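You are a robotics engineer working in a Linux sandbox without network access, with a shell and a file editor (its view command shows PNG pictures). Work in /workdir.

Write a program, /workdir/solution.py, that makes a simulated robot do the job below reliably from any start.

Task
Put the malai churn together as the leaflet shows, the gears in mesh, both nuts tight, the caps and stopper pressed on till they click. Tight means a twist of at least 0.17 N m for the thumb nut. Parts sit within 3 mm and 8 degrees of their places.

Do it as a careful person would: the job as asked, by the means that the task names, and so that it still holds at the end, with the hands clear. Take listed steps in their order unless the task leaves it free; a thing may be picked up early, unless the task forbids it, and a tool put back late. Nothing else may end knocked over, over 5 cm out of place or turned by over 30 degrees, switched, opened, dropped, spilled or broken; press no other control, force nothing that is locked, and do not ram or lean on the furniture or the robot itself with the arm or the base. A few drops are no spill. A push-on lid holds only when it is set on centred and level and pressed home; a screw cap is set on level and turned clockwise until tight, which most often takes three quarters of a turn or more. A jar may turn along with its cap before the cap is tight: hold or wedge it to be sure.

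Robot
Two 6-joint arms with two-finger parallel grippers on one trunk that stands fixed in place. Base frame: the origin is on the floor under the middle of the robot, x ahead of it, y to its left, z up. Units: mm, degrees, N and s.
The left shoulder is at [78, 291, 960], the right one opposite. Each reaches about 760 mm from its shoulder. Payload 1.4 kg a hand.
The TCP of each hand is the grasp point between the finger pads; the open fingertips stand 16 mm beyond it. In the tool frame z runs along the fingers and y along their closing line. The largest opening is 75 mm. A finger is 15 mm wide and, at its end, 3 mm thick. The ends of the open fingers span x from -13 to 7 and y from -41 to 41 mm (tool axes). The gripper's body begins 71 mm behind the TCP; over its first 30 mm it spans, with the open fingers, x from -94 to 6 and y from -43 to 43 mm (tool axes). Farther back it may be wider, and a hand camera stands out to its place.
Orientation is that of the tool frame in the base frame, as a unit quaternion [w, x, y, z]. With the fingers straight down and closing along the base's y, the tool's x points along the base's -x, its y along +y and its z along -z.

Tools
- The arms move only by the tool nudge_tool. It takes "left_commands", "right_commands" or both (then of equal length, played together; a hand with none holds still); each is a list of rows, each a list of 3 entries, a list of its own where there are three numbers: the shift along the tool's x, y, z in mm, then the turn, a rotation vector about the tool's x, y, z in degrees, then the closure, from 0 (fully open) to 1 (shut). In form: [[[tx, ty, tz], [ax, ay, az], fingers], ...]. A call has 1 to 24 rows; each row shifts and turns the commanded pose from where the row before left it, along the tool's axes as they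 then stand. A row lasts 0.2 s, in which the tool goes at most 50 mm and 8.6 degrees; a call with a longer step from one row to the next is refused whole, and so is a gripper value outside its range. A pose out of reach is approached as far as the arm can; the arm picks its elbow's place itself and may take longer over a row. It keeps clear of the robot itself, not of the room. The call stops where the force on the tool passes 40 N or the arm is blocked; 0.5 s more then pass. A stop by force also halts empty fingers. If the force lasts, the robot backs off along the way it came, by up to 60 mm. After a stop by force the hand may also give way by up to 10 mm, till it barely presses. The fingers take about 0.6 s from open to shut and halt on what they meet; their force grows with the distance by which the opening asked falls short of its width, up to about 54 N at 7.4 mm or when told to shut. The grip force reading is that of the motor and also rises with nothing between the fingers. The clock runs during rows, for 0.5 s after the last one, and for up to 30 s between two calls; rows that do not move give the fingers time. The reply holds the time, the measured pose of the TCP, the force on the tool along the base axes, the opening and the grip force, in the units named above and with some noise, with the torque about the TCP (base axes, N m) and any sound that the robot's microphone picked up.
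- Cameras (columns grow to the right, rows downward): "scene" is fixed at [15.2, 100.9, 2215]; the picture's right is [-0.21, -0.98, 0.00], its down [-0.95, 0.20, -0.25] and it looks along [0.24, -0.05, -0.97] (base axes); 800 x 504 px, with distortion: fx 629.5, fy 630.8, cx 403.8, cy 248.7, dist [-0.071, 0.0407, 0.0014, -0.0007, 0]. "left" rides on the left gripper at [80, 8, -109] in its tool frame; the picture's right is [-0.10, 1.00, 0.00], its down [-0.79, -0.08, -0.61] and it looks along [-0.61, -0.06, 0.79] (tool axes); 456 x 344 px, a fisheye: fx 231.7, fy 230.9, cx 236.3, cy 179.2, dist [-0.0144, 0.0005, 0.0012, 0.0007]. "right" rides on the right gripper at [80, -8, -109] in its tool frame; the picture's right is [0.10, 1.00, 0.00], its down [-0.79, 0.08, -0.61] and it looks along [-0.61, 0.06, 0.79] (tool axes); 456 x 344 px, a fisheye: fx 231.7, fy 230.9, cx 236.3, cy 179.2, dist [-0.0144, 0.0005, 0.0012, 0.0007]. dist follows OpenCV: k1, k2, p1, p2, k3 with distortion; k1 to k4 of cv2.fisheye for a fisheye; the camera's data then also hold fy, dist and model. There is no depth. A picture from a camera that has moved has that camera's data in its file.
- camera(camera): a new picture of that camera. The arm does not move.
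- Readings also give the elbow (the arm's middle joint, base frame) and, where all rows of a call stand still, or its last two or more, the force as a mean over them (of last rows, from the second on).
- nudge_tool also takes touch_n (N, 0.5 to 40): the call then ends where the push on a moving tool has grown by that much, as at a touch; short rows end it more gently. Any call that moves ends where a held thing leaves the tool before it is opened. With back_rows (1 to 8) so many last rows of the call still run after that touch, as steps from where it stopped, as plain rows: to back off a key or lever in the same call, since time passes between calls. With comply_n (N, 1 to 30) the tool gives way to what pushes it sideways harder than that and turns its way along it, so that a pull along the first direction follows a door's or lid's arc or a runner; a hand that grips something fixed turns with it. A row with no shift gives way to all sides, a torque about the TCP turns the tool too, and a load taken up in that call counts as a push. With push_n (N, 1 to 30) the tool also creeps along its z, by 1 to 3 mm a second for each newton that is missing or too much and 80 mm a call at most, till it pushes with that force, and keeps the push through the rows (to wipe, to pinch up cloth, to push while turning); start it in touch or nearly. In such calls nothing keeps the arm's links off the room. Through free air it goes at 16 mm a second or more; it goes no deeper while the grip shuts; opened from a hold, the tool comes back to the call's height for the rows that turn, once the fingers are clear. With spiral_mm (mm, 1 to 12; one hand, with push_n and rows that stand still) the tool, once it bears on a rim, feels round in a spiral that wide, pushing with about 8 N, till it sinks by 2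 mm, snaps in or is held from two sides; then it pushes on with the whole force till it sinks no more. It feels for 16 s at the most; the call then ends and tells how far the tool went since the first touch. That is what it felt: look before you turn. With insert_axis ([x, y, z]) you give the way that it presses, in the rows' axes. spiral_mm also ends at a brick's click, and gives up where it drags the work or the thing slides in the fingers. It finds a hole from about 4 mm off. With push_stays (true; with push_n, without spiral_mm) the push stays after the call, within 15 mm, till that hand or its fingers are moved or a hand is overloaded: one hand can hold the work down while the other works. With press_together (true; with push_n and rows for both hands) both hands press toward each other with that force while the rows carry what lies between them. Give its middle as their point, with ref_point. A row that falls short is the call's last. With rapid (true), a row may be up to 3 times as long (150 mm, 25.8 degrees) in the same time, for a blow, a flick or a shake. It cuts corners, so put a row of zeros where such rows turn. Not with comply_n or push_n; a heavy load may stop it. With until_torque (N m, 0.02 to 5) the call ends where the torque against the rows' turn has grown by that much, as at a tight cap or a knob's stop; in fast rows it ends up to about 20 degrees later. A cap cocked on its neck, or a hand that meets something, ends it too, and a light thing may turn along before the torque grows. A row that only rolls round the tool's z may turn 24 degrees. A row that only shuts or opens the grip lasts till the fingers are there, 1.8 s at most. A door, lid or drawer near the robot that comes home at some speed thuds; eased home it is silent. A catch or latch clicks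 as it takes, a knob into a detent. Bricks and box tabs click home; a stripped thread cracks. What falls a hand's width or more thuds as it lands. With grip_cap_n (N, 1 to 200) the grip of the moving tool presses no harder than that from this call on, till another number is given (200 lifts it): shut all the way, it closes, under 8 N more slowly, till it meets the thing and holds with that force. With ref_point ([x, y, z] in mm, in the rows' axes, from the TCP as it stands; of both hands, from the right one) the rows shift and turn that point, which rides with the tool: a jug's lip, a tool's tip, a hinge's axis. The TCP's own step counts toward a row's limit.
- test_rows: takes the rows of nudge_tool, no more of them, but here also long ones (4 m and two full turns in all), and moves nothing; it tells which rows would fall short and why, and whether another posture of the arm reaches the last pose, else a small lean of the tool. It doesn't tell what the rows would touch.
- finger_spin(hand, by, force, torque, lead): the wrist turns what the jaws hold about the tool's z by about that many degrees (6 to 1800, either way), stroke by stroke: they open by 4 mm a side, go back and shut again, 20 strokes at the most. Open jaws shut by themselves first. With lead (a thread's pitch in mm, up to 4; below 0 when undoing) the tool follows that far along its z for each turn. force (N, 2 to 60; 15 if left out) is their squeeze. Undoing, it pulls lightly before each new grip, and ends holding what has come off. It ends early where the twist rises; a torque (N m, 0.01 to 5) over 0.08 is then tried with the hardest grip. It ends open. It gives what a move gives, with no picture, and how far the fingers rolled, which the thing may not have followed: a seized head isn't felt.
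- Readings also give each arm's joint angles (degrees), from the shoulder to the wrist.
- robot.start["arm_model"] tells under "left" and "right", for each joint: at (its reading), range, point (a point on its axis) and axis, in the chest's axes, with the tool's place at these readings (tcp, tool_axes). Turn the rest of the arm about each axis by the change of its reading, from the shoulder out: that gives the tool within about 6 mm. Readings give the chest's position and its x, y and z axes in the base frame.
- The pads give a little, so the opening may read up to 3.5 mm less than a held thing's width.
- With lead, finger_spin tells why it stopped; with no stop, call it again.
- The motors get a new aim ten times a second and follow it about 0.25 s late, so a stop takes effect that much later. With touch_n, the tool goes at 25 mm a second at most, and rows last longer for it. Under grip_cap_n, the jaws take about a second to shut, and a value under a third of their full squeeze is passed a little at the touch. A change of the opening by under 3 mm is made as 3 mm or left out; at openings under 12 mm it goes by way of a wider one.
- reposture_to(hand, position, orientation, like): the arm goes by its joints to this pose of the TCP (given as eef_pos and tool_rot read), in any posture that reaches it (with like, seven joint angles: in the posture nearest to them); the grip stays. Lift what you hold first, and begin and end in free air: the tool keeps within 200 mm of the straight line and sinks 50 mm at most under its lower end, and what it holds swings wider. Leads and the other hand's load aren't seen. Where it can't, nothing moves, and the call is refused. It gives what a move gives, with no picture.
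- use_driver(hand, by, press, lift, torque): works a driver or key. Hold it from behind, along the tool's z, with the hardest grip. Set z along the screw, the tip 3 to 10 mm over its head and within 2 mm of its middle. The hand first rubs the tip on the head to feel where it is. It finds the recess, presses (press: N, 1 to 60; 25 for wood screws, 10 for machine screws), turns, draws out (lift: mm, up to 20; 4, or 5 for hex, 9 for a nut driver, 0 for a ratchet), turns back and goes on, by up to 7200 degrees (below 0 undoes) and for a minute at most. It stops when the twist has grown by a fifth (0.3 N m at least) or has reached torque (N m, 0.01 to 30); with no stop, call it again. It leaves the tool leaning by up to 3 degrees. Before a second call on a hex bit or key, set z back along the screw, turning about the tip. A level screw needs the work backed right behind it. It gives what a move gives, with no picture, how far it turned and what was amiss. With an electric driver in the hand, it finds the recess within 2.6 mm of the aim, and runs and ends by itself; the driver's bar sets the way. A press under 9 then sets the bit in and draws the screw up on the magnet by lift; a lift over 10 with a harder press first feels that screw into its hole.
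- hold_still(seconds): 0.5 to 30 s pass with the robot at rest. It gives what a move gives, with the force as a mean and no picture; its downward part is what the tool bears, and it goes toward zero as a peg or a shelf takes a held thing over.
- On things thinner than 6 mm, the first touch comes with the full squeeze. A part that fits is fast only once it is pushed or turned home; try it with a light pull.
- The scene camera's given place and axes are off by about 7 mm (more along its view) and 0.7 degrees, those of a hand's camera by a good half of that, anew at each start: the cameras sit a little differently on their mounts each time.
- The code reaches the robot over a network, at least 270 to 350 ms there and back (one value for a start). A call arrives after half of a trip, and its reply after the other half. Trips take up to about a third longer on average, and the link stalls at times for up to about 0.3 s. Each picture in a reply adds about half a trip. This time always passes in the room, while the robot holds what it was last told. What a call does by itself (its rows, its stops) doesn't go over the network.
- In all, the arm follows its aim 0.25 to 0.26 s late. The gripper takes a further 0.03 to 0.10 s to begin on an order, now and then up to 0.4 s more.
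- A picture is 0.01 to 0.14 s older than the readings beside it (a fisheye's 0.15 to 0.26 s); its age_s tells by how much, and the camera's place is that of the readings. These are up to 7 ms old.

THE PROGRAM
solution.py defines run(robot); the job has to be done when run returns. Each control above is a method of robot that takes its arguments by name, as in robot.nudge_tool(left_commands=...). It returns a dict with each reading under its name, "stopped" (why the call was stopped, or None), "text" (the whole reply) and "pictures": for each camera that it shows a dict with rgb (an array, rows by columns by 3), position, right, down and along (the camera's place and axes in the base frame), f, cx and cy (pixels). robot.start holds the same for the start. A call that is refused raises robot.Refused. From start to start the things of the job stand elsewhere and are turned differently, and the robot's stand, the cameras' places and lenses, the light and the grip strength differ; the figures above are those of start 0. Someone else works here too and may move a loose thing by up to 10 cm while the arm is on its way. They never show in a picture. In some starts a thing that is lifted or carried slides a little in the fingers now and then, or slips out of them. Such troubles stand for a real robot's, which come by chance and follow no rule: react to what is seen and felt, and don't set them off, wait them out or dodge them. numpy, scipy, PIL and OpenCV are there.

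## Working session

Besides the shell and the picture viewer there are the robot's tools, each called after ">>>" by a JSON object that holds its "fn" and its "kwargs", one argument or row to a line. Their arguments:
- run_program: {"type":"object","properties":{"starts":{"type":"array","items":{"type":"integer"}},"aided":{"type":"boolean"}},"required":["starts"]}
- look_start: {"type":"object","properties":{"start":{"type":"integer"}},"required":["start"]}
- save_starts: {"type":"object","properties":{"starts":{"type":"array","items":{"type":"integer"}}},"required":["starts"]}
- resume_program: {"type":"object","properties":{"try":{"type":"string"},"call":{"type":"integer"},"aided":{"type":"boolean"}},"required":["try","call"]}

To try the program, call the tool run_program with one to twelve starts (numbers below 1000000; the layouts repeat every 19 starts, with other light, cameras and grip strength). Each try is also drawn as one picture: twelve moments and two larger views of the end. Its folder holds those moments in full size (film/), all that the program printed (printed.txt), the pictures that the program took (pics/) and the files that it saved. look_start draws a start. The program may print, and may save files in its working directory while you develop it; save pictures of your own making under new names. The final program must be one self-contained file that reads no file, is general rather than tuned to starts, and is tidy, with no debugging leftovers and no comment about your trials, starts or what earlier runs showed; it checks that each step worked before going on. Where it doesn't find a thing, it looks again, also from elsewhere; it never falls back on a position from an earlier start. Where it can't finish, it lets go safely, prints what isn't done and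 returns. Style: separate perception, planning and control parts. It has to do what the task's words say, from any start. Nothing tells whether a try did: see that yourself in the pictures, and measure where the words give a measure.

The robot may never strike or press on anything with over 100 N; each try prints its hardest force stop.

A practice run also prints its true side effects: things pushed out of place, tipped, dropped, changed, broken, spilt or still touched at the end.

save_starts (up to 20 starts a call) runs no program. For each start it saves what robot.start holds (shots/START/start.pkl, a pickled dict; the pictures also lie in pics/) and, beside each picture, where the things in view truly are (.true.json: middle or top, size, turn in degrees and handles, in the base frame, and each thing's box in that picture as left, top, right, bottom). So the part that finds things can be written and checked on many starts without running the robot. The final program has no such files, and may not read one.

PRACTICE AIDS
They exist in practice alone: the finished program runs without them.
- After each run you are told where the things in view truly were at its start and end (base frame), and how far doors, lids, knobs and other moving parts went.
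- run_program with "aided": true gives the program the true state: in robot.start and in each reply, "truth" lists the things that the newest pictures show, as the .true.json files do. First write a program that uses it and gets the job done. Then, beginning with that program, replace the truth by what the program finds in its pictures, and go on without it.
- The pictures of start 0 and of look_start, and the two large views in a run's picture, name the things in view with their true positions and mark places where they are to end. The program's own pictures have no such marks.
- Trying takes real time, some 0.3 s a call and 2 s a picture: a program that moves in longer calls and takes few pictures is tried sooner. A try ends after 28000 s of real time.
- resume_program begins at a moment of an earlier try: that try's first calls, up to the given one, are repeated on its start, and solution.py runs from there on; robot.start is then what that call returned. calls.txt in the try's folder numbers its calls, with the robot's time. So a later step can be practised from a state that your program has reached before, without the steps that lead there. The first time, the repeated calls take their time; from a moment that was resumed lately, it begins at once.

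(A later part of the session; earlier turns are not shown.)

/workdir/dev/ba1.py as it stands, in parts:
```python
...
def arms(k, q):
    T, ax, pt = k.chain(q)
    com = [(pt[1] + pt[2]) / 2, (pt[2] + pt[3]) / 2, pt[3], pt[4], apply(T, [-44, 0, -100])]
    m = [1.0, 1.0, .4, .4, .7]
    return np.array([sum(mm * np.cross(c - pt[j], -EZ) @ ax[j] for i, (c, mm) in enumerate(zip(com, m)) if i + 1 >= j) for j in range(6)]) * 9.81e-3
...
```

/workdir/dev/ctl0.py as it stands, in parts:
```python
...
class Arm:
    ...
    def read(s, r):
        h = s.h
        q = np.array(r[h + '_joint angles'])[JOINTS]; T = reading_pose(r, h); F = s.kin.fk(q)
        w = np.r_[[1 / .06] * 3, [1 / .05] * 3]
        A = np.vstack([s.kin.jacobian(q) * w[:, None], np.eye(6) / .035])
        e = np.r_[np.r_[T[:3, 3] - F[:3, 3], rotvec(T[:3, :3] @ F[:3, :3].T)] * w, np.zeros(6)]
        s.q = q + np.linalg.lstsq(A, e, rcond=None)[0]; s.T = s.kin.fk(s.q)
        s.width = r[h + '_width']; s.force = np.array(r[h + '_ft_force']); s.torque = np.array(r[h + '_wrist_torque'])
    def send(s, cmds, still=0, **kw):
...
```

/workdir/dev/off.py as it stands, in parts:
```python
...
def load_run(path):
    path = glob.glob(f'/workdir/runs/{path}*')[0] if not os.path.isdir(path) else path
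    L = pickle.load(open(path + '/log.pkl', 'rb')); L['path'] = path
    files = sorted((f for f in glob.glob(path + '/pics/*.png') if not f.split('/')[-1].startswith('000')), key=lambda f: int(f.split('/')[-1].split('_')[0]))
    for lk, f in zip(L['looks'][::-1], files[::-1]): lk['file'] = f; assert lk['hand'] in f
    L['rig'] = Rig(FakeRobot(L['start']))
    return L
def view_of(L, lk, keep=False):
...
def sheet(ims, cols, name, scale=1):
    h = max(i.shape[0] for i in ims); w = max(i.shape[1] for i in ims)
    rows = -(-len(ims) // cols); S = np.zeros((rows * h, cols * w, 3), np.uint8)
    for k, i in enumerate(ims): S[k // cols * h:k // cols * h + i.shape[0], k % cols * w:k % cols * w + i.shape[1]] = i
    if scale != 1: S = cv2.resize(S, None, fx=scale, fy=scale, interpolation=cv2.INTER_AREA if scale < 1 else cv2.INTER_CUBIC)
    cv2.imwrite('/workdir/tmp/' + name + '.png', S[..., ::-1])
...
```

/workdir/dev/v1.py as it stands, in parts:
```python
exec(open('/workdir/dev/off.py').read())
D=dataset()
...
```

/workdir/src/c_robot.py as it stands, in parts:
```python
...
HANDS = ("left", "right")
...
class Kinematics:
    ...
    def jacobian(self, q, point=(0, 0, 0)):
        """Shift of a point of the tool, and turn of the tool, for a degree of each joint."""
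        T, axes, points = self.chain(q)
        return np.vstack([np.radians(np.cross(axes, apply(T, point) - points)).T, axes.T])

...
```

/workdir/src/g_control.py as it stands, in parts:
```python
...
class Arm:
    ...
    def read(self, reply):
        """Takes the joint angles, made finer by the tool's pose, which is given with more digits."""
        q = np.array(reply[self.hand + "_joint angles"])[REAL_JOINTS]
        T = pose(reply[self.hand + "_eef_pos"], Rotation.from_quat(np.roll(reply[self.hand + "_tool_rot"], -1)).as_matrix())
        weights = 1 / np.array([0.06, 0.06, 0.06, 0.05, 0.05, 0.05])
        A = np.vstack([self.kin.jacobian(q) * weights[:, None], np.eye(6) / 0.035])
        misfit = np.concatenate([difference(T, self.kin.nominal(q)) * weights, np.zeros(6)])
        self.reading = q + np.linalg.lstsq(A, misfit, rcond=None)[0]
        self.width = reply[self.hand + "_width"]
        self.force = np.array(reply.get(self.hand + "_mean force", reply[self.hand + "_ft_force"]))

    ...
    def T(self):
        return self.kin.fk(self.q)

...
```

>>> {"fn": "run_program", "kwargs": {
  "starts": [4,13],
  "aided": true
}}

```text
start 4: the program ran to its end; ended at 156 s after 92 calls; force stops 0; side effects: ch paddle1 is still touched; picture: runs/015_start4/film.png
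truly, at the start (base frame, mm): churn pot middle [396.0, 43.0, 792.0], turned -43.0 degrees; churn spindle middle [337.0, 266.0, 810.0], turned -90.0 degrees; churn paddle middle [262.0, 431.0, 751.0], turned 116.0 degrees; churn paddle middle [347.0, 431.0, 759.0], turned 88.0 degrees; paddle spacer middle [422.0, 455.0, 754.0], turned 98.0 degrees; churn lid middle [494.0, 337.0, 769.0], turned -90.0 degrees; brass bush middle [405.0, -334.0, 757.0], turned 164.0 degrees; small gear middle [410.0, -198.0, 759.0], turned 94.0 degrees; thrust ring middle [474.0, -279.0, 752.0], turned 29.0 degrees; crank gear middle [549.0, -227.0, 771.0], turned -113.0 degrees; axle cap middle [263.0, -317.0, 747.0], turned -82.0 degrees; spindle cap middle [382.0, -257.0, 757.0], turned -89.0 degrees; filler stopper middle [322.0, -334.0, 758.0], turned -152.0 degrees; thumb nut middle [313.0, -215.0, 757.0], turned 119.0 degrees; thumb nut middle [419.0, -291.0, 757.0], turned -160.0 degrees; gear board middle [422.0, -244.0, 745.0], turned -89.0 degrees
truly, at the end (base frame, mm): churn pot middle [396.0, 43.0, 792.0], turned -43.0 degrees; churn spindle middle [396.0, 43.0, 806.0], turned -74.0 degrees; churn paddle middle [262.0, 431.0, 751.0], turned 116.0 degrees; churn paddle middle [348.0, 431.0, 794.0], turned 88.0 degrees; paddle spacer middle [422.0, 455.0, 754.0], turned 98.0 degrees; churn lid middle [494.0, 337.0, 769.0], turned -90.0 degrees; brass bush middle [405.0, -334.0, 757.0], turned 164.0 degrees; small gear middle [410.0, -198.0, 759.0], turned 94.0 degrees; thrust ring middle [474.0, -279.0, 752.0], turned 29.0 degrees; crank gear middle [549.0, -227.0, 771.0], turned -113.0 degrees; axle cap middle [263.0, -317.0, 747.0], turned -82.0 degrees; spindle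 cap middle [382.0, -257.0, 757.0], turned -89.0 degrees; filler stopper middle [322.0, -334.0, 758.0], turned -152.0 degrees; thumb nut middle [313.0, -215.0, 757.0], turned 119.0 degrees; thumb nut middle [419.0, -291.0, 757.0], turned -160.0 degrees; paddle board middle [426.0, 337.0, 754.0], turned -90.0 degrees

start 13: the program ran to its end; ended at 399 s after 234 calls; force stops 1, the hardest at 43 N; side effects: ch spindle cap is still touched; picture: runs/015_start13/film.png
truly, at the start (base frame, mm): churn pot middle [490.0, 30.0, 792.0], turned -22.0 degrees; churn spindle middle [398.0, 278.0, 810.0], turned -98.0 degrees; churn paddle middle [389.0, 436.0, 759.0], turned 41.0 degrees; churn paddle middle [460.0, 355.0, 759.0], turned -98.0 degrees; paddle spacer middle [497.0, 232.0, 754.0], turned -30.0 degrees; churn lid middle [580.0, 430.0, 769.0], turned -103.0 degrees; brass bush middle [541.0, -198.0, 757.0], turned -61.0 degrees; small gear middle [459.0, -326.0, 759.0], turned 176.0 degrees; thrust ring middle [475.0, -239.0, 752.0], turned -123.0 degrees; crank gear middle [635.0, -189.0, 771.0], turned -63.0 degrees; axle cap middle [377.0, -276.0, 747.0], turned -111.0 degrees; spindle cap middle [472.0, -191.0, 757.0], turned -90.0 degrees; filler stopper middle [561.0, -272.0, 758.0], turned 171.0 degrees; thumb nut middle [408.0, -232.0, 757.0], turned -14.0 degrees; thumb nut middle [658.0, -329.0, 757.0], turned 34.0 degrees; paddle board middle [496.0, 336.0, 754.0], turned -98.0 degrees
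truly, at the end (base frame, mm): churn pot middle [367.0, 34.0, 792.0], turned -39.0 degrees; churn spindle middle [368.0, 34.0, 806.0], turned -71.0 degrees; churn paddle middle [368.0, 33.0, 780.0], turned -71.0 degrees; churn paddle middle [367.0, 33.0, 805.0], turned 176.0 degrees; churn lid middle [580.0, 430.0, 769.0], turned -103.0 degrees; brass bush middle [541.0, -198.0, 757.0], turned -61.0 degrees; small gear middle [367.0, 34.0, 823.0], turned 97.0 degrees; thrust ring middle [475.0, -239.0, 752.0], turned -123.0 degrees; crank gear middle [635.0, -189.0, 771.0], turned -63.0 degrees; axle cap middle [377.0, -276.0, 747.0], turned -111.0 degrees; spindle cap middle [367.0, 34.0, 865.0], turned -174.0 degrees; filler stopper middle [561.0, -272.0, 758.0], turned 171.0 degrees; thumb nut middle [408.0, -232.0, 757.0], turned -14.0 degrees; thumb nut middle [658.0, -329.0, 757.0], turned 34.0 degrees; paddle board middle [496.0, 336.0, 754.0], turned -98.0 degrees; gear board middle [541.0, -245.0, 745.0], turned -87.0 degrees
```

```bash
cd /workdir && tail -5 runs/015_start4/log.txt | cut -c1-200; grep -v "trim\|  pot 0\|  held" runs/015_start13/log.txt | cut -c1-190 | sed -n '4,200p'
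```

```text
[88 3s]  at [-2.   -1.18  0.76 -0.35  0.37  0.3 ]
[89 3s]    trim [2.05 1.23] [-0.55  0.02  0.  ] [-0.57  0.02 -0.  ] [ 0.   -0.06  0.  ] [1.87 1.96 1.2 ]
[90 3s]  closed [ 0.31  0.15  0.71  0.05 -0.2   0.28] 20.1 21.8
[92 3s]  held 0.72 [ 0.07  0.07 -0.15 -0.45 -0.    0.16] now [ 0.24  0.1  23.58] [-0.61  0.02 -0.  ]
[92 3s] TROUBLE no free way for the left arm
[55 3s] pot held 5.6
[56 3s] up [ 0.8   4.66 15.64  0.81 -1.11  0.17] [  2.2  -1.4 -15.2]
[58 3s] over [ 5.79  1.63 11.48  0.76 -2.03 -0.09] [ 10.3  -6.1 -11.6]
[59 3s] down [ 7.58  2.69 18.2   0.74 -2.91 -0.07] [-0.4 -0.4 -7.9]
[64 3s] ===== spindle
[67 3s] pick spindle score 0.63 [ 0.52 -0.8   0.04  0.04  0.05 -3.48]
[69 3s]  at [-0.94  1.28  2.3   0.1   0.09 -0.05]
[71 3s]  closed [-0.21 -0.52  1.85 -0.24 -0.05 -0.17] 7.2 8.1
[79 3s]  hover gap 4.5 miss [ 3.29 -2.59] turn [-0.35  0.6   0.5 ]
[87 3s]  hover gap 4.3 miss [0.58 0.34] turn [ 0.11  1.12 -0.02]
[93 3s]  hover gap 4.5 miss [ 0.16 -0.23] turn [-0.24  1.07  0.07]
[94 3s]  ENTERED 8.4 of 6.0 [-6.6  4.8 -0.2]
[95 3s]  DOWN [ 0.3   0.03  0.19  0.09  0.01 -0.29] [ 0.7 -2.8  6.6]
[100 3s]  spindle 0.56 [-0.02 -0.01  6.3   0.04  0.19 -3.27] top [  0.39  -0.11 126.8 ]
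[100 3s] PLACED spindle 0.56 [ 0.02 -0.06 -0.22  0.03  0.03 -0.32]
[100 3s] truth [([367.0, 34.0, 792.0], -39.0, 0, [740.0, 844.0]), ([367.0, 34.0, 806.0], -73.0, 0, [746.0, 866.0])]
[100 3s] ===== paddle
[103 4s] pick paddle score 0.64 [ 1.83  1.75 -0.08 -0.32 -0.06  0.28]
[105 4s]  at [ 0.26 -0.86  2.39 -0.01  0.13 -0.21]
[106 4s]  closed [ 0.82 -0.75  2.53  0.06  0.04 -0.24] 20.8 21.8
[110 4s]  spindle 0.52 [ 0.1  -0.19  6.31 -0.08  0.04 -3.88] top [  0.18  -0.02 126.81]
[113 4s]  spindle 0.54 [ 0.2  -0.13  6.32 -0.02 -0.01 -3.42] top [  0.18  -0.08 126.82]
[113 4s]  hover gap 4.9 miss [ 0.38 -0.84] turn [ 0.19 -0.18  0.89]
[117 4s]  spindle 0.54 [ 0.5  -0.1   6.31  0.08 -0.57 -3.82] top [ -0.71  -0.23 126.81]
[117 4s]  hover gap 5.1 miss [-0.16  0.42] turn [ 0.25 -0.41 -0.29]
[118 4s]  ENTERED 3.9 of 6.0 [-5.1  6.1  0.5]
[119 4s]  DOWN [-0.04  0.83 81.49 -1.17 -1.61  0.05] [ 1.6 -1.2 33.5]
[122 4s] TROUBLE the left arm cannot go straight on
[122 4s] truth [([367.0, 34.0, 792.0], -39.0, 0, [740.0, 844.0]), ([367.0, 34.0, 817.0], -73.0, 0, [808.0, 826.0]), ([460.0, 355.0, 759.0], -98.0, 0, [750.0, 768.0])]
[122 4s] ===== spacer
[125 4s] pick spacer score 0.66 [ 1.94  0.12 -0.03 -0.01  0.04 -0.98]
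[127 4s]  at [-1.39  0.43  0.88  0.17  0.46 -0.09]
[129 4s]  closed [-0.94  0.12  1.18  0.12  0.4  -0.1 ] 18.0 19.7
[133 4s]  spindle 0.52 [ 0.11  0.38  6.29  0.53 -0.29 -3.43] top [ -0.53  -0.71 126.79]
[136 4s]  spindle 0.46 [ 0.05  0.27  6.29  0.52 -0.15 -3.65] top [ -0.3   -0.81 126.79]
[136 4s]  hover gap 5.3 miss [-0.36 -0.58] turn [-0.05  0.29  0.24]
[141 5s]  spindle 0.40 [-0.01  0.07  6.29  0.32 -0.11 -2.12] top [ -0.25  -0.59 126.79]
[141 5s]  hover gap 4.9 miss [-0.1  -0.23] turn [0.37 0.73 1.68]
[142 5s]  ENTERED 5.5 of 6.0 [-4.1  4.4 -0.2]
[143 5s]  DOWN [ 0.99  0.15  4.5   0.12  0.02 -0.08] [-0.3  0.1  3.2]
[148 5s]  spindle 0.52 [ 0.06 -0.34  6.29 -0.45 -0.39  0.11] top [ -0.76   0.62 126.78]
[148 5s] PLACED spacer 0.50 [ 0.41  0.19  1.56  0.04 -0.01  0.12]
[148 5s] truth [([367.0, 34.0, 792.0], -39.0, 0, [740.0, 844.0]), ([368.0, 34.0, 793.0], -68.0, 1, [788.0, 797.0])]
[148 5s] ===== paddle
[151 5s] pick paddle score 0.72 [ 1.9   1.71  0.17 -0.1   0.1   0.03]
[153 5s]  at [-2.69 -0.43 -0.17 -0.08  0.51 -0.18]
[157 5s]  closed [-0.54 -0.35 -0.14 -0.01  0.02 -0.17] 20.8 21.8
[161 5s]  spindle 0.49 [ 0.07 -0.4   6.28 -0.52 -0.35  1.73] top [ -0.68   0.68 126.78]
[164 5s]  spindle 0.46 [ 0.12 -0.44  6.28 -0.52 -0.35  2.64] top [ -0.64   0.63 126.77]
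[164 5s]  hover gap 2.0 miss [ 1.35 -1.53] turn [ 0.05 -0.19  0.25]
[172 5s]  spindle 0.37 [ 0.11 -0.17  6.3  -0.4  -0.31  3.98] top [ -0.57   0.65 126.8 ]
[172 5s]  hover gap 1.8 miss [-0.82  1.31] turn [ 1.08 -0.06  1.32]
[174 5s]  spindle 0.30 [ 0.05 -0.02  6.3  -0.23 -0.24  2.25] top [ -0.46   0.46 126.8 ]
[174 5s]  hover gap 2.1 miss [-0.47  0.6 ] turn [ 0.46 -0.98 -1.79]
[175 5s]  ENTERED 2.9 of 6.0 [-1.1  0.1  1.5]
[176 5s]  DOWN [-6.88 -0.03 63.57 -2.3   0.82  0.02] [ 3.1 -0.2 29.5]
[181 5s]  spindle 0.44 [-0.06  0.04  6.3   0.05  0.14  2.09] top [  0.24  -0.07 126.8 ]
[181 5s] PLACED paddle 0.30 [ 0.02  0.18  0.71  0.01  0.   -0.49]
[181 5s] truth [([367.0, 34.0, 792.0], -39.0, 0, [740.0, 844.0]), ([368.0, 34.0, 780.0], -70.0, 0, [770.0, 789.0]), ([368.0, 34.0, 805.0], 177.0, 0, [796.0, 815.0])]
[181 5s] ===== lid
[181 5s] TROUBLE no way to take the lid
[181 5s] truth [([367.0, 34.0, 792.0], -39.0, 0, [740.0, 844.0]), ([580.0, 430.0, 769.0], -103.0, 0, [750.0, 787.0])]
[182 5s] ===== ring
[182 5s] TROUBLE no way to take the ring
[182 5s] truth [([367.0, 34.0, 792.0], -39.0, 0, [740.0, 844.0]), ([475.0, -239.0, 752.0], -123.0, 0, [750.0, 754.0])]
[182 5s] ===== bush
[182 5s] TROUBLE no way to take the bush
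[182 5s] truth [([367.0, 34.0, 792.0], -39.0, 0, [740.0, 844.0]), ([541.0, -198.0, 757.0], -61.0, 0, [750.0, 764.0])]
[182 5s] ===== stopper
[182 5s] TROUBLE no way to take the stopper
[182 5s] truth [([367.0, 34.0, 792.0], -39.0, 0, [740.0, 844.0]), ([561.0, -272.0, 758.0], 171.0, 0, [750.0, 766.0])]
[182 5s] ===== crank
[182 5s] TROUBLE no way to take the crank
[182 5s] truth [([367.0, 34.0, 792.0], -39.0, 0, [740.0, 844.0]), ([635.0, -189.0, 771.0], -63.0, 0, [750.0, 792.0])]
[182 5s] ===== gear
[185 6s] pick gear score 0.53 [ 0.38 -0.06  0.13  0.06 -0.    1.19]
[187 6s]  at [-1.89 -0.47  0.1   0.04  0.39 -0.21]
[190 6s]  closed [-0.18  0.23  0.75  0.19 -0.04 -0.18] 16.8 18.4
[194 6s]  spindle 0.39 [-0.06  0.27  6.31  0.39  0.21  2.6 ] top [  0.4   -0.54 126.81]
[197 6s]  spindle 0.40 [-0.04  0.53  6.31  0.61  0.18  0.72] top [  0.35  -0.74 126.81]
[197 6s]  hover gap 6.7 miss [0.19 0.62] turn [-0.01  0.21 -1.75]
[201 6s]  spindle 0.36 [-0.06  0.66  6.32  0.69  0.4   0.33] top [  0.78  -0.78 126.81]
[201 6s]  hover gap 7.1 miss [-0.   -0.06] turn [ 0.3   0.   -0.43]
[202 6s]  ENTERED 3.5 of 6.0 [-2.8 -0.9  1.4]
[203 6s]  DOWN [-0.35  0.25 -0.3  -0.18  0.06 -0.21] [ 7.6  6.4 -0.5]
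[208 6s]  spindle 0.48 [-0.09 -0.05  6.29 -0.13  0.25  0.57] top [  0.43   0.22 126.79]
[208 6s] PLACED gear 0.30 [ 0.11  0.01 -3.93 -0.01 -0.28 -0.61]
[208 6s] truth [([367.0, 34.0, 792.0], -39.0, 0, [740.0, 844.0]), ([368.0, 34.0, 823.0], 96.0, 0, [814.0, 832.0])]
[208 6s] ===== spindle cap
[211 6s] pick spindle cap score 0.43 [ 0.73  0.18  0.09  0.03  0.06 -2.89]
[213 6s]  at [-0.81  0.37  1.68 -0.07 -0.01  0.02]
[214 6s]  closed [-0.37  0.34  1.79 -0.04 -0.06  0.  ] 14.8 15.9
[218 6s]  spindle 0.43 [-0.08 -0.16  6.3  -0.21  0.24  0.38] top [  0.42   0.28 126.79]
[221 6s]  spindle 0.41 [-0.1  -0.09  6.3  -0.14  0.35 -1.07] top [  0.64   0.2  126.79]
[221 6s]  hover gap 4.0 miss [1.81 1.61] turn [-0.13 -0.14 -0.68]
[224 7s]  spindle 0.38 [-0.1   0.02  6.31 -0.11  0.44 -4.63] top [  0.83   0.21 126.81]
[224 7s]  hover gap 3.7 miss [-0.05  0.54] turn [-0.32  0.2  -4.16]
[226 7s]  spindle 0.54 [-0.12  0.11  6.31  0.    0.51 -6.94] top [  0.95   0.04 126.8 ]
[226 7s]  hover gap 3.7 miss [0.13 0.07] turn [-0.4   0.09 -6.3 ]
[227 7s]  ENTERED 4.7 of 6.0 [-4.8 -3.2  0.8]
[228 7s]  DOWN [-0.15  0.45  1.9  -0.   -0.11  0.11] [8.  5.7 2. ]
[230 7s]    press 8 [-1.47 -1.53 19.74] [366.08  34.54 880.1 ] 179.13692014744993  the tool's z of: [10.0, -230.0]
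chest position: [-0.1, 0.0, 960.0]
chest axes: [[1.0, 0.0, 0.0002], [0.0, 1.0, 0.0], [-0.0002, 0.0, 1.0]]
heard: snap
[231 7s]  PRESSED [-1.01  1.77  0.95  0.02 -0.14  0.23] [2.5 2.9 1.7]
[232 7s]    press 16 [ 0.47 -0.55 32.47] [360.87  35.46 867.5 ] 177.88077904745424 a turn about the tool's z of: [10.0, -230.0]
chest position: [-0.2, 0.0, 960.0]
chest axes: [[1.0, 0.0, 0.0004], [0.0, 1.0, 0.0], [-0.0004, 0.0, 1.0]]
[233 7s]  PRESSED [-0.46 -0.69 -6.06 -0.67  0.38  0.02] [-3.8 -3.8  1.9]
[234 7s] TROUBLE the right arm fell short: stopped in row 8 (right hand): the force on the tool passed its limit at 43 N (the readings are from after the stop); the commanded pose is now the
```

```bash
cd /workdir && grep -v "trim" runs/015_start4/log.txt | cut -c1-190 | sed -n '14,32p'; cat > dev/v2.py <<'E'
exec(open('/workdir/dev/off.py').read())
L=load_run('015_start13'); ims=[]
for lk in L['looks']:
    if lk['call'] in (108,113,120,159,161,197,208,229):
        v=view_of(L,lk); print(lk['call'],lk['tag'])
        ims.append(cv2.resize(v.rgb[60:260,110:370],None,fx=1.5,fy=1.5,interpolation=cv2.INTER_CUBIC))
sheet(ims,3,'v1')
# stiffness regression
rows=[]
for p in ('015_start13','015_start4'):
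    L=load_run(p)
    for s in L['sends']:
        c=L['calls'][s['call']][2]; h=s['hand']
        if c['stopped'] or len(s['aims'])>20: continue
        arm=L['rig'].arms[HANDS.index(h)]; J=arm.kin.jacobian(s['r1']); F=np.array(c[h+'_ft_force']); M=np.array(c[h+'_wrist_torque'])
        rows.append(np.r_[s['aims'][-1]-s['r1'], np.degrees(J[:3].T@F)/1000, J[3:].T@M, s['load1']])
R=np.array(rows); R=R[np.abs(R[:,:6]).max(1)<15]; print(len(R))
for j in range(6):
    A=np.c_[R[:,6+j],R[:,12+j],R[:,9 if j<3 else 9],np.ones(len(R))] if j<3 else np.c_[R[:,6+j],R[:,12+j],np.ones(len(R))]
    x=np.linalg.lstsq(A,R[:,j],rcond=None)[0]; print(j,x,(A@x-R[:,j]).std(),R[:,j].std())
E
python3 dev/v2.py
```

```text
[71 3s]  held 0.53 [-0.44 -0.04 -0.01  0.05 -0.22  0.08] now [  0.52   0.25 104.41] [ 0.04 -0.01  0.  ]
[71 3s]  pot 0.69 [-0.25 -0.33  0.02  0.07 -0.02 -0.08] [395.08  40.56 739.56]
[71 3s]  hover gap 4.4 miss [-1.92  0.54] turn [0.6  0.76 0.12]
[76 3s]  held 0.53 [ 0.07 -0.02 -0.02  0.02  0.02  0.1 ] now [  0.59   0.23 104.38] [0.06 0.01 0.  ]
[76 3s]  pot 0.69 [ 0.3  -0.04 -0.05  0.01  0.03  0.05] [395.38  40.52 739.51]
[76 3s]  hover gap 4.8 miss [ 0.6  -0.21] turn [0.56 0.39 0.21]
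[77 3s]  ENTERED 2.4 of 6.0 [-2.6  0.   0.8]
[78 3s]  DOWN [-0.78  0.82  1.99 -0.09  0.22  0.19] [ 3.1 -0.9  7.6]
[83 3s]  pot 0.71 [-0.51  0.47 -0.41 -0.28 -0.13 -0.12] [394.87  40.99 739.09]
[83 3s]  spindle 0.54 [-0.27  0.21  6.33  0.21  0.5  -3.03] top [  0.76  -0.25 126.82]
[83 3s] PLACED spindle 0.55 [-0.11  0.17  1.68  0.12 -0.26 -0.64]
[83 3s] truth [([396.0, 43.0, 792.0], -43.0, 0, [740.0, 844.0]), ([396.0, 43.0, 806.0], -74.0, 0, [746.0, 866.0])]
[83 3s] ===== paddle
[86 3s] pick paddle score 0.76 [ 0.52  0.75 -0.01 -0.17  0.46  0.31]
[88 3s]  at [-2.   -1.18  0.76 -0.35  0.37  0.3 ]
[90 3s]  closed [ 0.31  0.15  0.71  0.05 -0.2   0.28] 20.1 21.8
[92 3s]  held 0.72 [ 0.07  0.07 -0.15 -0.45 -0.    0.16] now [ 0.24  0.1  23.58] [-0.61  0.02 -0.  ]
[92 3s] TROUBLE no free way for the left arm
108 paddle
113 paddle
120 paddle
159 paddle
161 paddle
197 gear
208 gear
229 spindle cap
213
0 [-0.66 -0.19  0.05 -0.03] 0.2521326666682857 0.3354721598472538
1 [-0.73  1.54  1.13 -0.09] 0.4814036200275861 1.721238354232729
2 [-0.76  0.43  0.56 -0.02] 0.4119766048394719 1.0756167038145705
3 [ -0.11 -12.12  -0.01] 0.6769894979599012 1.2529116982018158
4 [-2.6  -7.31  0.06] 0.6784396422130682 1.016752298046716
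5 [-0.24 -8.87 -0.03] 0.2868059822509775 0.4917805611446482
```

View /workdir/tmp/v1.png

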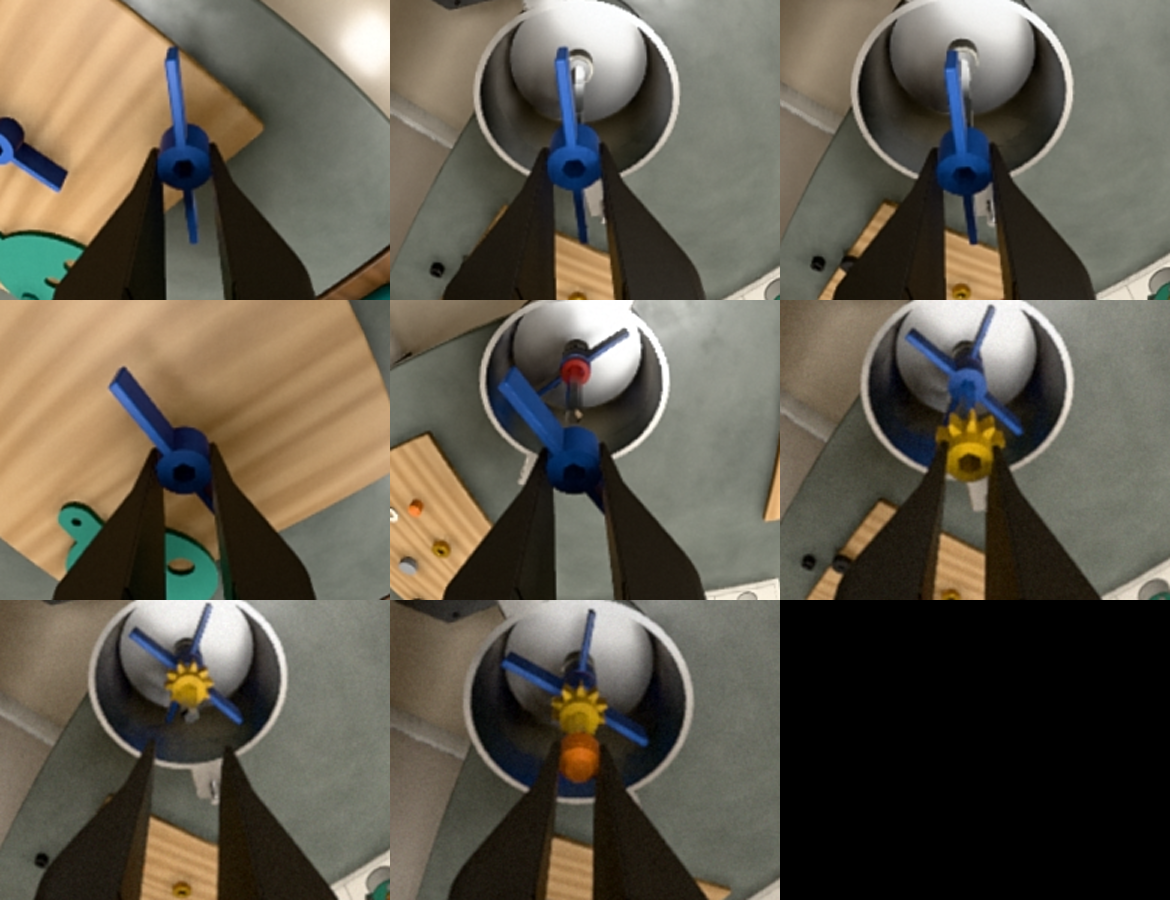

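```bash
cd /workdir && cat > dev/v2.py <<'E'
exec(open('/workdir/dev/off.py').read())
rows=[]
for p in ('015_start13','015_start4'):
    L=load_run(p)
    for s in L['sends']:
        c=L['calls'][s['call']][2]; h=s['hand']
        if c['stopped'] or len(s['aims'])>20: continue
        arm=L['rig'].arms[HANDS.index(h)]; J=arm.kin.jacobian(s['r1']); F=np.array(c[h+'_ft_force']); M=np.array(c[h+'_wrist_torque'])
        rows.append(np.r_[s['aims'][-1]-s['r1'], np.degrees(J[:3].T@F)/1000, J[3:].T@M, s['load1']])
R=np.array(rows); R=R[np.abs(R[:,:6]).max(1)<9]; print(len(R))
S=R[:,:6]
for j in range(6):
    for name,y in (('F',R[:,6+j]),('F-F4',R[:,6+j]-R[:,9]),('M',R[:,12+j])):
        A=np.c_[S,np.ones(len(R))]; x=np.linalg.lstsq(A,y,rcond=None)[0]; print(j,name,np.degrees(x[:6]).round(1),'res %.3f of %.3f'%((A@x-y).std(),y.std()))
print('follow errors')
for p in ('015_start13',):
    L=load_run(p)
    for s in L['sends']:
        if s['by']=='follow' and s['call']>63 and s['call']<150: print(s['call'],s['held'],'moved',(s['goal']-s['q0']).round(1),'err',(s['q1']-s['goal']).round(2),'way',s['way'].round(1)[:3],'strain',(s['aims'][-1]-s['r1'])[:3])
E
python3 dev/v2.py
```

```text
210
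0 F [-34.9   1.8  -0.    3.1   2.4  -6.8] res 0.242 of 0.335
0 F-F4 [-38.5 -27.2  43.2   6.4   0.6  -5.1] res 0.495 of 0.934
0 M [-0.4 -0.2  0.  -0.2  0.5  4.2] res 0.026 of 0.045
1 F [  1.5 -17.9 -58.2  -8.1  -9.   -1.6] res 0.530 of 1.177
1 F-F4 [ -2.2 -46.8 -15.   -4.8 -10.9   0.1] res 0.379 of 1.298
1 M [ 0.  -0.  -0.3 -4.4 -0.3 -0. ] res 0.044 of 0.076
2 F [  0.1  20.2 -84.1  -7.9  -2.9  -1.7] res 0.689 of 1.322
2 F-F4 [ -3.5  -8.7 -40.9  -4.6  -4.7   0. ] res 0.303 of 0.744
2 M [ 0.  -0.  -0.3 -4.4 -0.3 -0. ] res 0.044 of 0.076
3 F [  3.7  28.9 -43.2  -3.3   1.9  -1.7] res 0.456 of 0.899
3 F-F4 [0. 0. 0. 0. 0. 0.] res 0.000 of 0.000
3 M [ 0.  -0.  -0.3 -4.4 -0.3 -0. ] res 0.044 of 0.076
4 F [16.1 -1.9 -2.7 -3.  -0.7  1.6] res 0.113 of 0.162
4 F-F4 [ 12.5 -30.8  40.5   0.3  -2.5   3.3] res 0.463 of 0.914
4 M [ 0.2  0.1  0.8  1.2 -4.5 -0.2] res 0.060 of 0.086
5 F [-1.6 -1.   0.4 -0.9 -1.4 -0.6] res 0.093 of 0.100
5 F-F4 [ -5.2 -29.9  43.6   2.4  -3.2   1.1] res 0.489 of 0.936
5 M [ 0.3  0.1  0.   0.1 -0.1 -4.2] res 0.026 of 0.045
follow errors
65 None moved [-24.1 -15.2  19.7  -5.5  -1.7 -75.4] err [-0.03 -0.32  0.09  0.16 -0.14 -0.21] way [-1.  1.  1.] strain [-0.43  1.53  0.86]
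67 None moved [ 0.4  2.4  4.  -6.3  0.2 -2.9] err [-0.06 -0.18  0.21  0.06  0.11 -0.11] way [1. 1. 1.] strain [0.46 1.45 0.71]
71 spindle moved [ 0.  -2.8 -4.7  7.6 -0.   0. ] err [-0.03  0.4   0.03  0.03  0.04  0.  ] way [ 0.1 -1.  -1. ] strain [ 0.02 -2.14 -1.19]
73 spindle moved [ 32.5  20.4 -49.3  28.    0.2  57.9] err [ 0.11  0.52  0.07 -0.21  0.17 -0.29] way [ 0.1 -1.  -1. ] strain [ 0.3   1.11 -1.23]
74 spindle moved [ -0.1  -1.3  16.9 -16.   -0.2   0.3] err [ 0.2   0.07  0.56 -0.58  0.27  0.32] way [1. 1. 1.] strain [0.21 1.53 0.38]
76 spindle moved [-0.3  1.5  2.  -3.4 -0.4 -0.8] err [ 0.16  0.04  0.13 -0.06  0.25  0.14] way [-1.  1.  1.] strain [-0.62  1.57  0.79]
94 spindle moved [-0.5  0.1  3.  -3.7 -0.9 -0.4] err [ 0.03  0.   -0.51  0.54  0.06 -0.26] way [-1.   0.8  1. ] strain [-0.5   1.15  1.39]
98 None moved [-0.  -1.9 -6.6  8.5 -0.  -0. ] err [-0.01  0.01 -0.16  0.07  0.12  0.02] way [-0.2 -1.  -1. ] strain [-0.06 -2.29 -1.01]
101 None moved [-68.7  -5.7  32.  -25.9   0.9  15.2] err [-0.07 -0.04 -0.14  0.21  0.33  0.01] way [-1.  1.  1.] strain [-0.39  1.49  1.  ]
103 None moved [-0.3  4.   1.1 -5.1 -0.6 -0.1] err [ 0.13  0.04 -0.22  0.22  0.14 -0.08] way [-1.  1.  1.] strain [-0.59  1.45  1.08]
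106 paddle moved [ 0.  -4.2 -2.3  6.5 -0.   0. ] err [ 0.31 -0.39  0.4  -0.33 -0.03  0.14] way [ 0.4 -1.  -1. ] strain [-0.05 -1.67 -1.53]
108 paddle moved [ 68.3   6.9 -36.8  30.6  -1.6 -18.8] err [-0.02  0.51 -0.45 -0.08 -0.13 -0.27] way [ 1.  1. -1.] strain [ 0.42  1.14 -0.72]
110 paddle moved [ 0.4  0.5  4.2 -4.   0.7  0.1] err [-0.15  0.31 -0.45  0.22 -0.13 -0.04] way [1. 1. 1.] strain [0.55 1.34 1.36]
118 paddle moved [  0.3   3.7  12.4 -17.7   0.6   0. ] err [ 0.01 -7.2  -4.78 10.01  0.27  0.06] way [1. 1. 1.] strain [0.39 8.44 5.5 ]
123 None moved [-33.7  14.2  -4.4  -6.8  -0.2  -2. ] err [-0.23  0.4  -0.45  0.21 -0.22 -0.52] way [-1.  1.  1.] strain [-0.24  1.35  1.35]
125 None moved [ 0.3  2.7  1.5 -4.3  0.2 -0.4] err [ 0.04  0.33 -0.24  0.38  0.04 -0.02] way [1. 1. 1.] strain [0.36 1.36 1.2 ]
129 spacer moved [ 0.  -3.2 -2.5  5.7 -0.   0. ] err [-0.03 -0.48  0.49 -0.58  0.04 -0.04] way [ 0.1 -1.  -1. ] strain [ 0.02 -2.06 -1.59]
131 spacer moved [ 33.1 -13.9  -0.8  14.   -1.    2.2] err [-0.11 -0.29 -2.26  0.2  -0.13  0.24] way [ 1. -1. -1.] strain [ 0.51 -2.02  1.04]
133 spacer moved [ 0.7  2.9  3.4 -2.5  0.9 -0.3] err [-0.11 -0.04  0.14 -0.18 -0.1  -0.19] way [1. 1. 1.] strain [0.51 1.56 0.85]
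142 spacer moved [ -0.3   3.8   9.1 -13.8  -0.2   1.5] err [-0.06  0.19 -0.44  0.32  0.08 -0.14] way [-1.  1.  1.] strain [-0.4   1.36  1.39]
146 None moved [ -0.   -5.  -14.5  19.5   0.   -0. ] err [-0.05 -0.06 -0.07  0.02  0.08  0.06] way [-0.5 -1.  -1. ] strain [-0.12 -2.29 -1.06]
149 None moved [-55.5  -0.1  25.8 -26.5   0.6  42.7] err [ 0.11 -0.71 -0.11 -0.06  0.33  0.21] way [-1. -1.  1.] strain [-0.58 -1.58  1.06]
```

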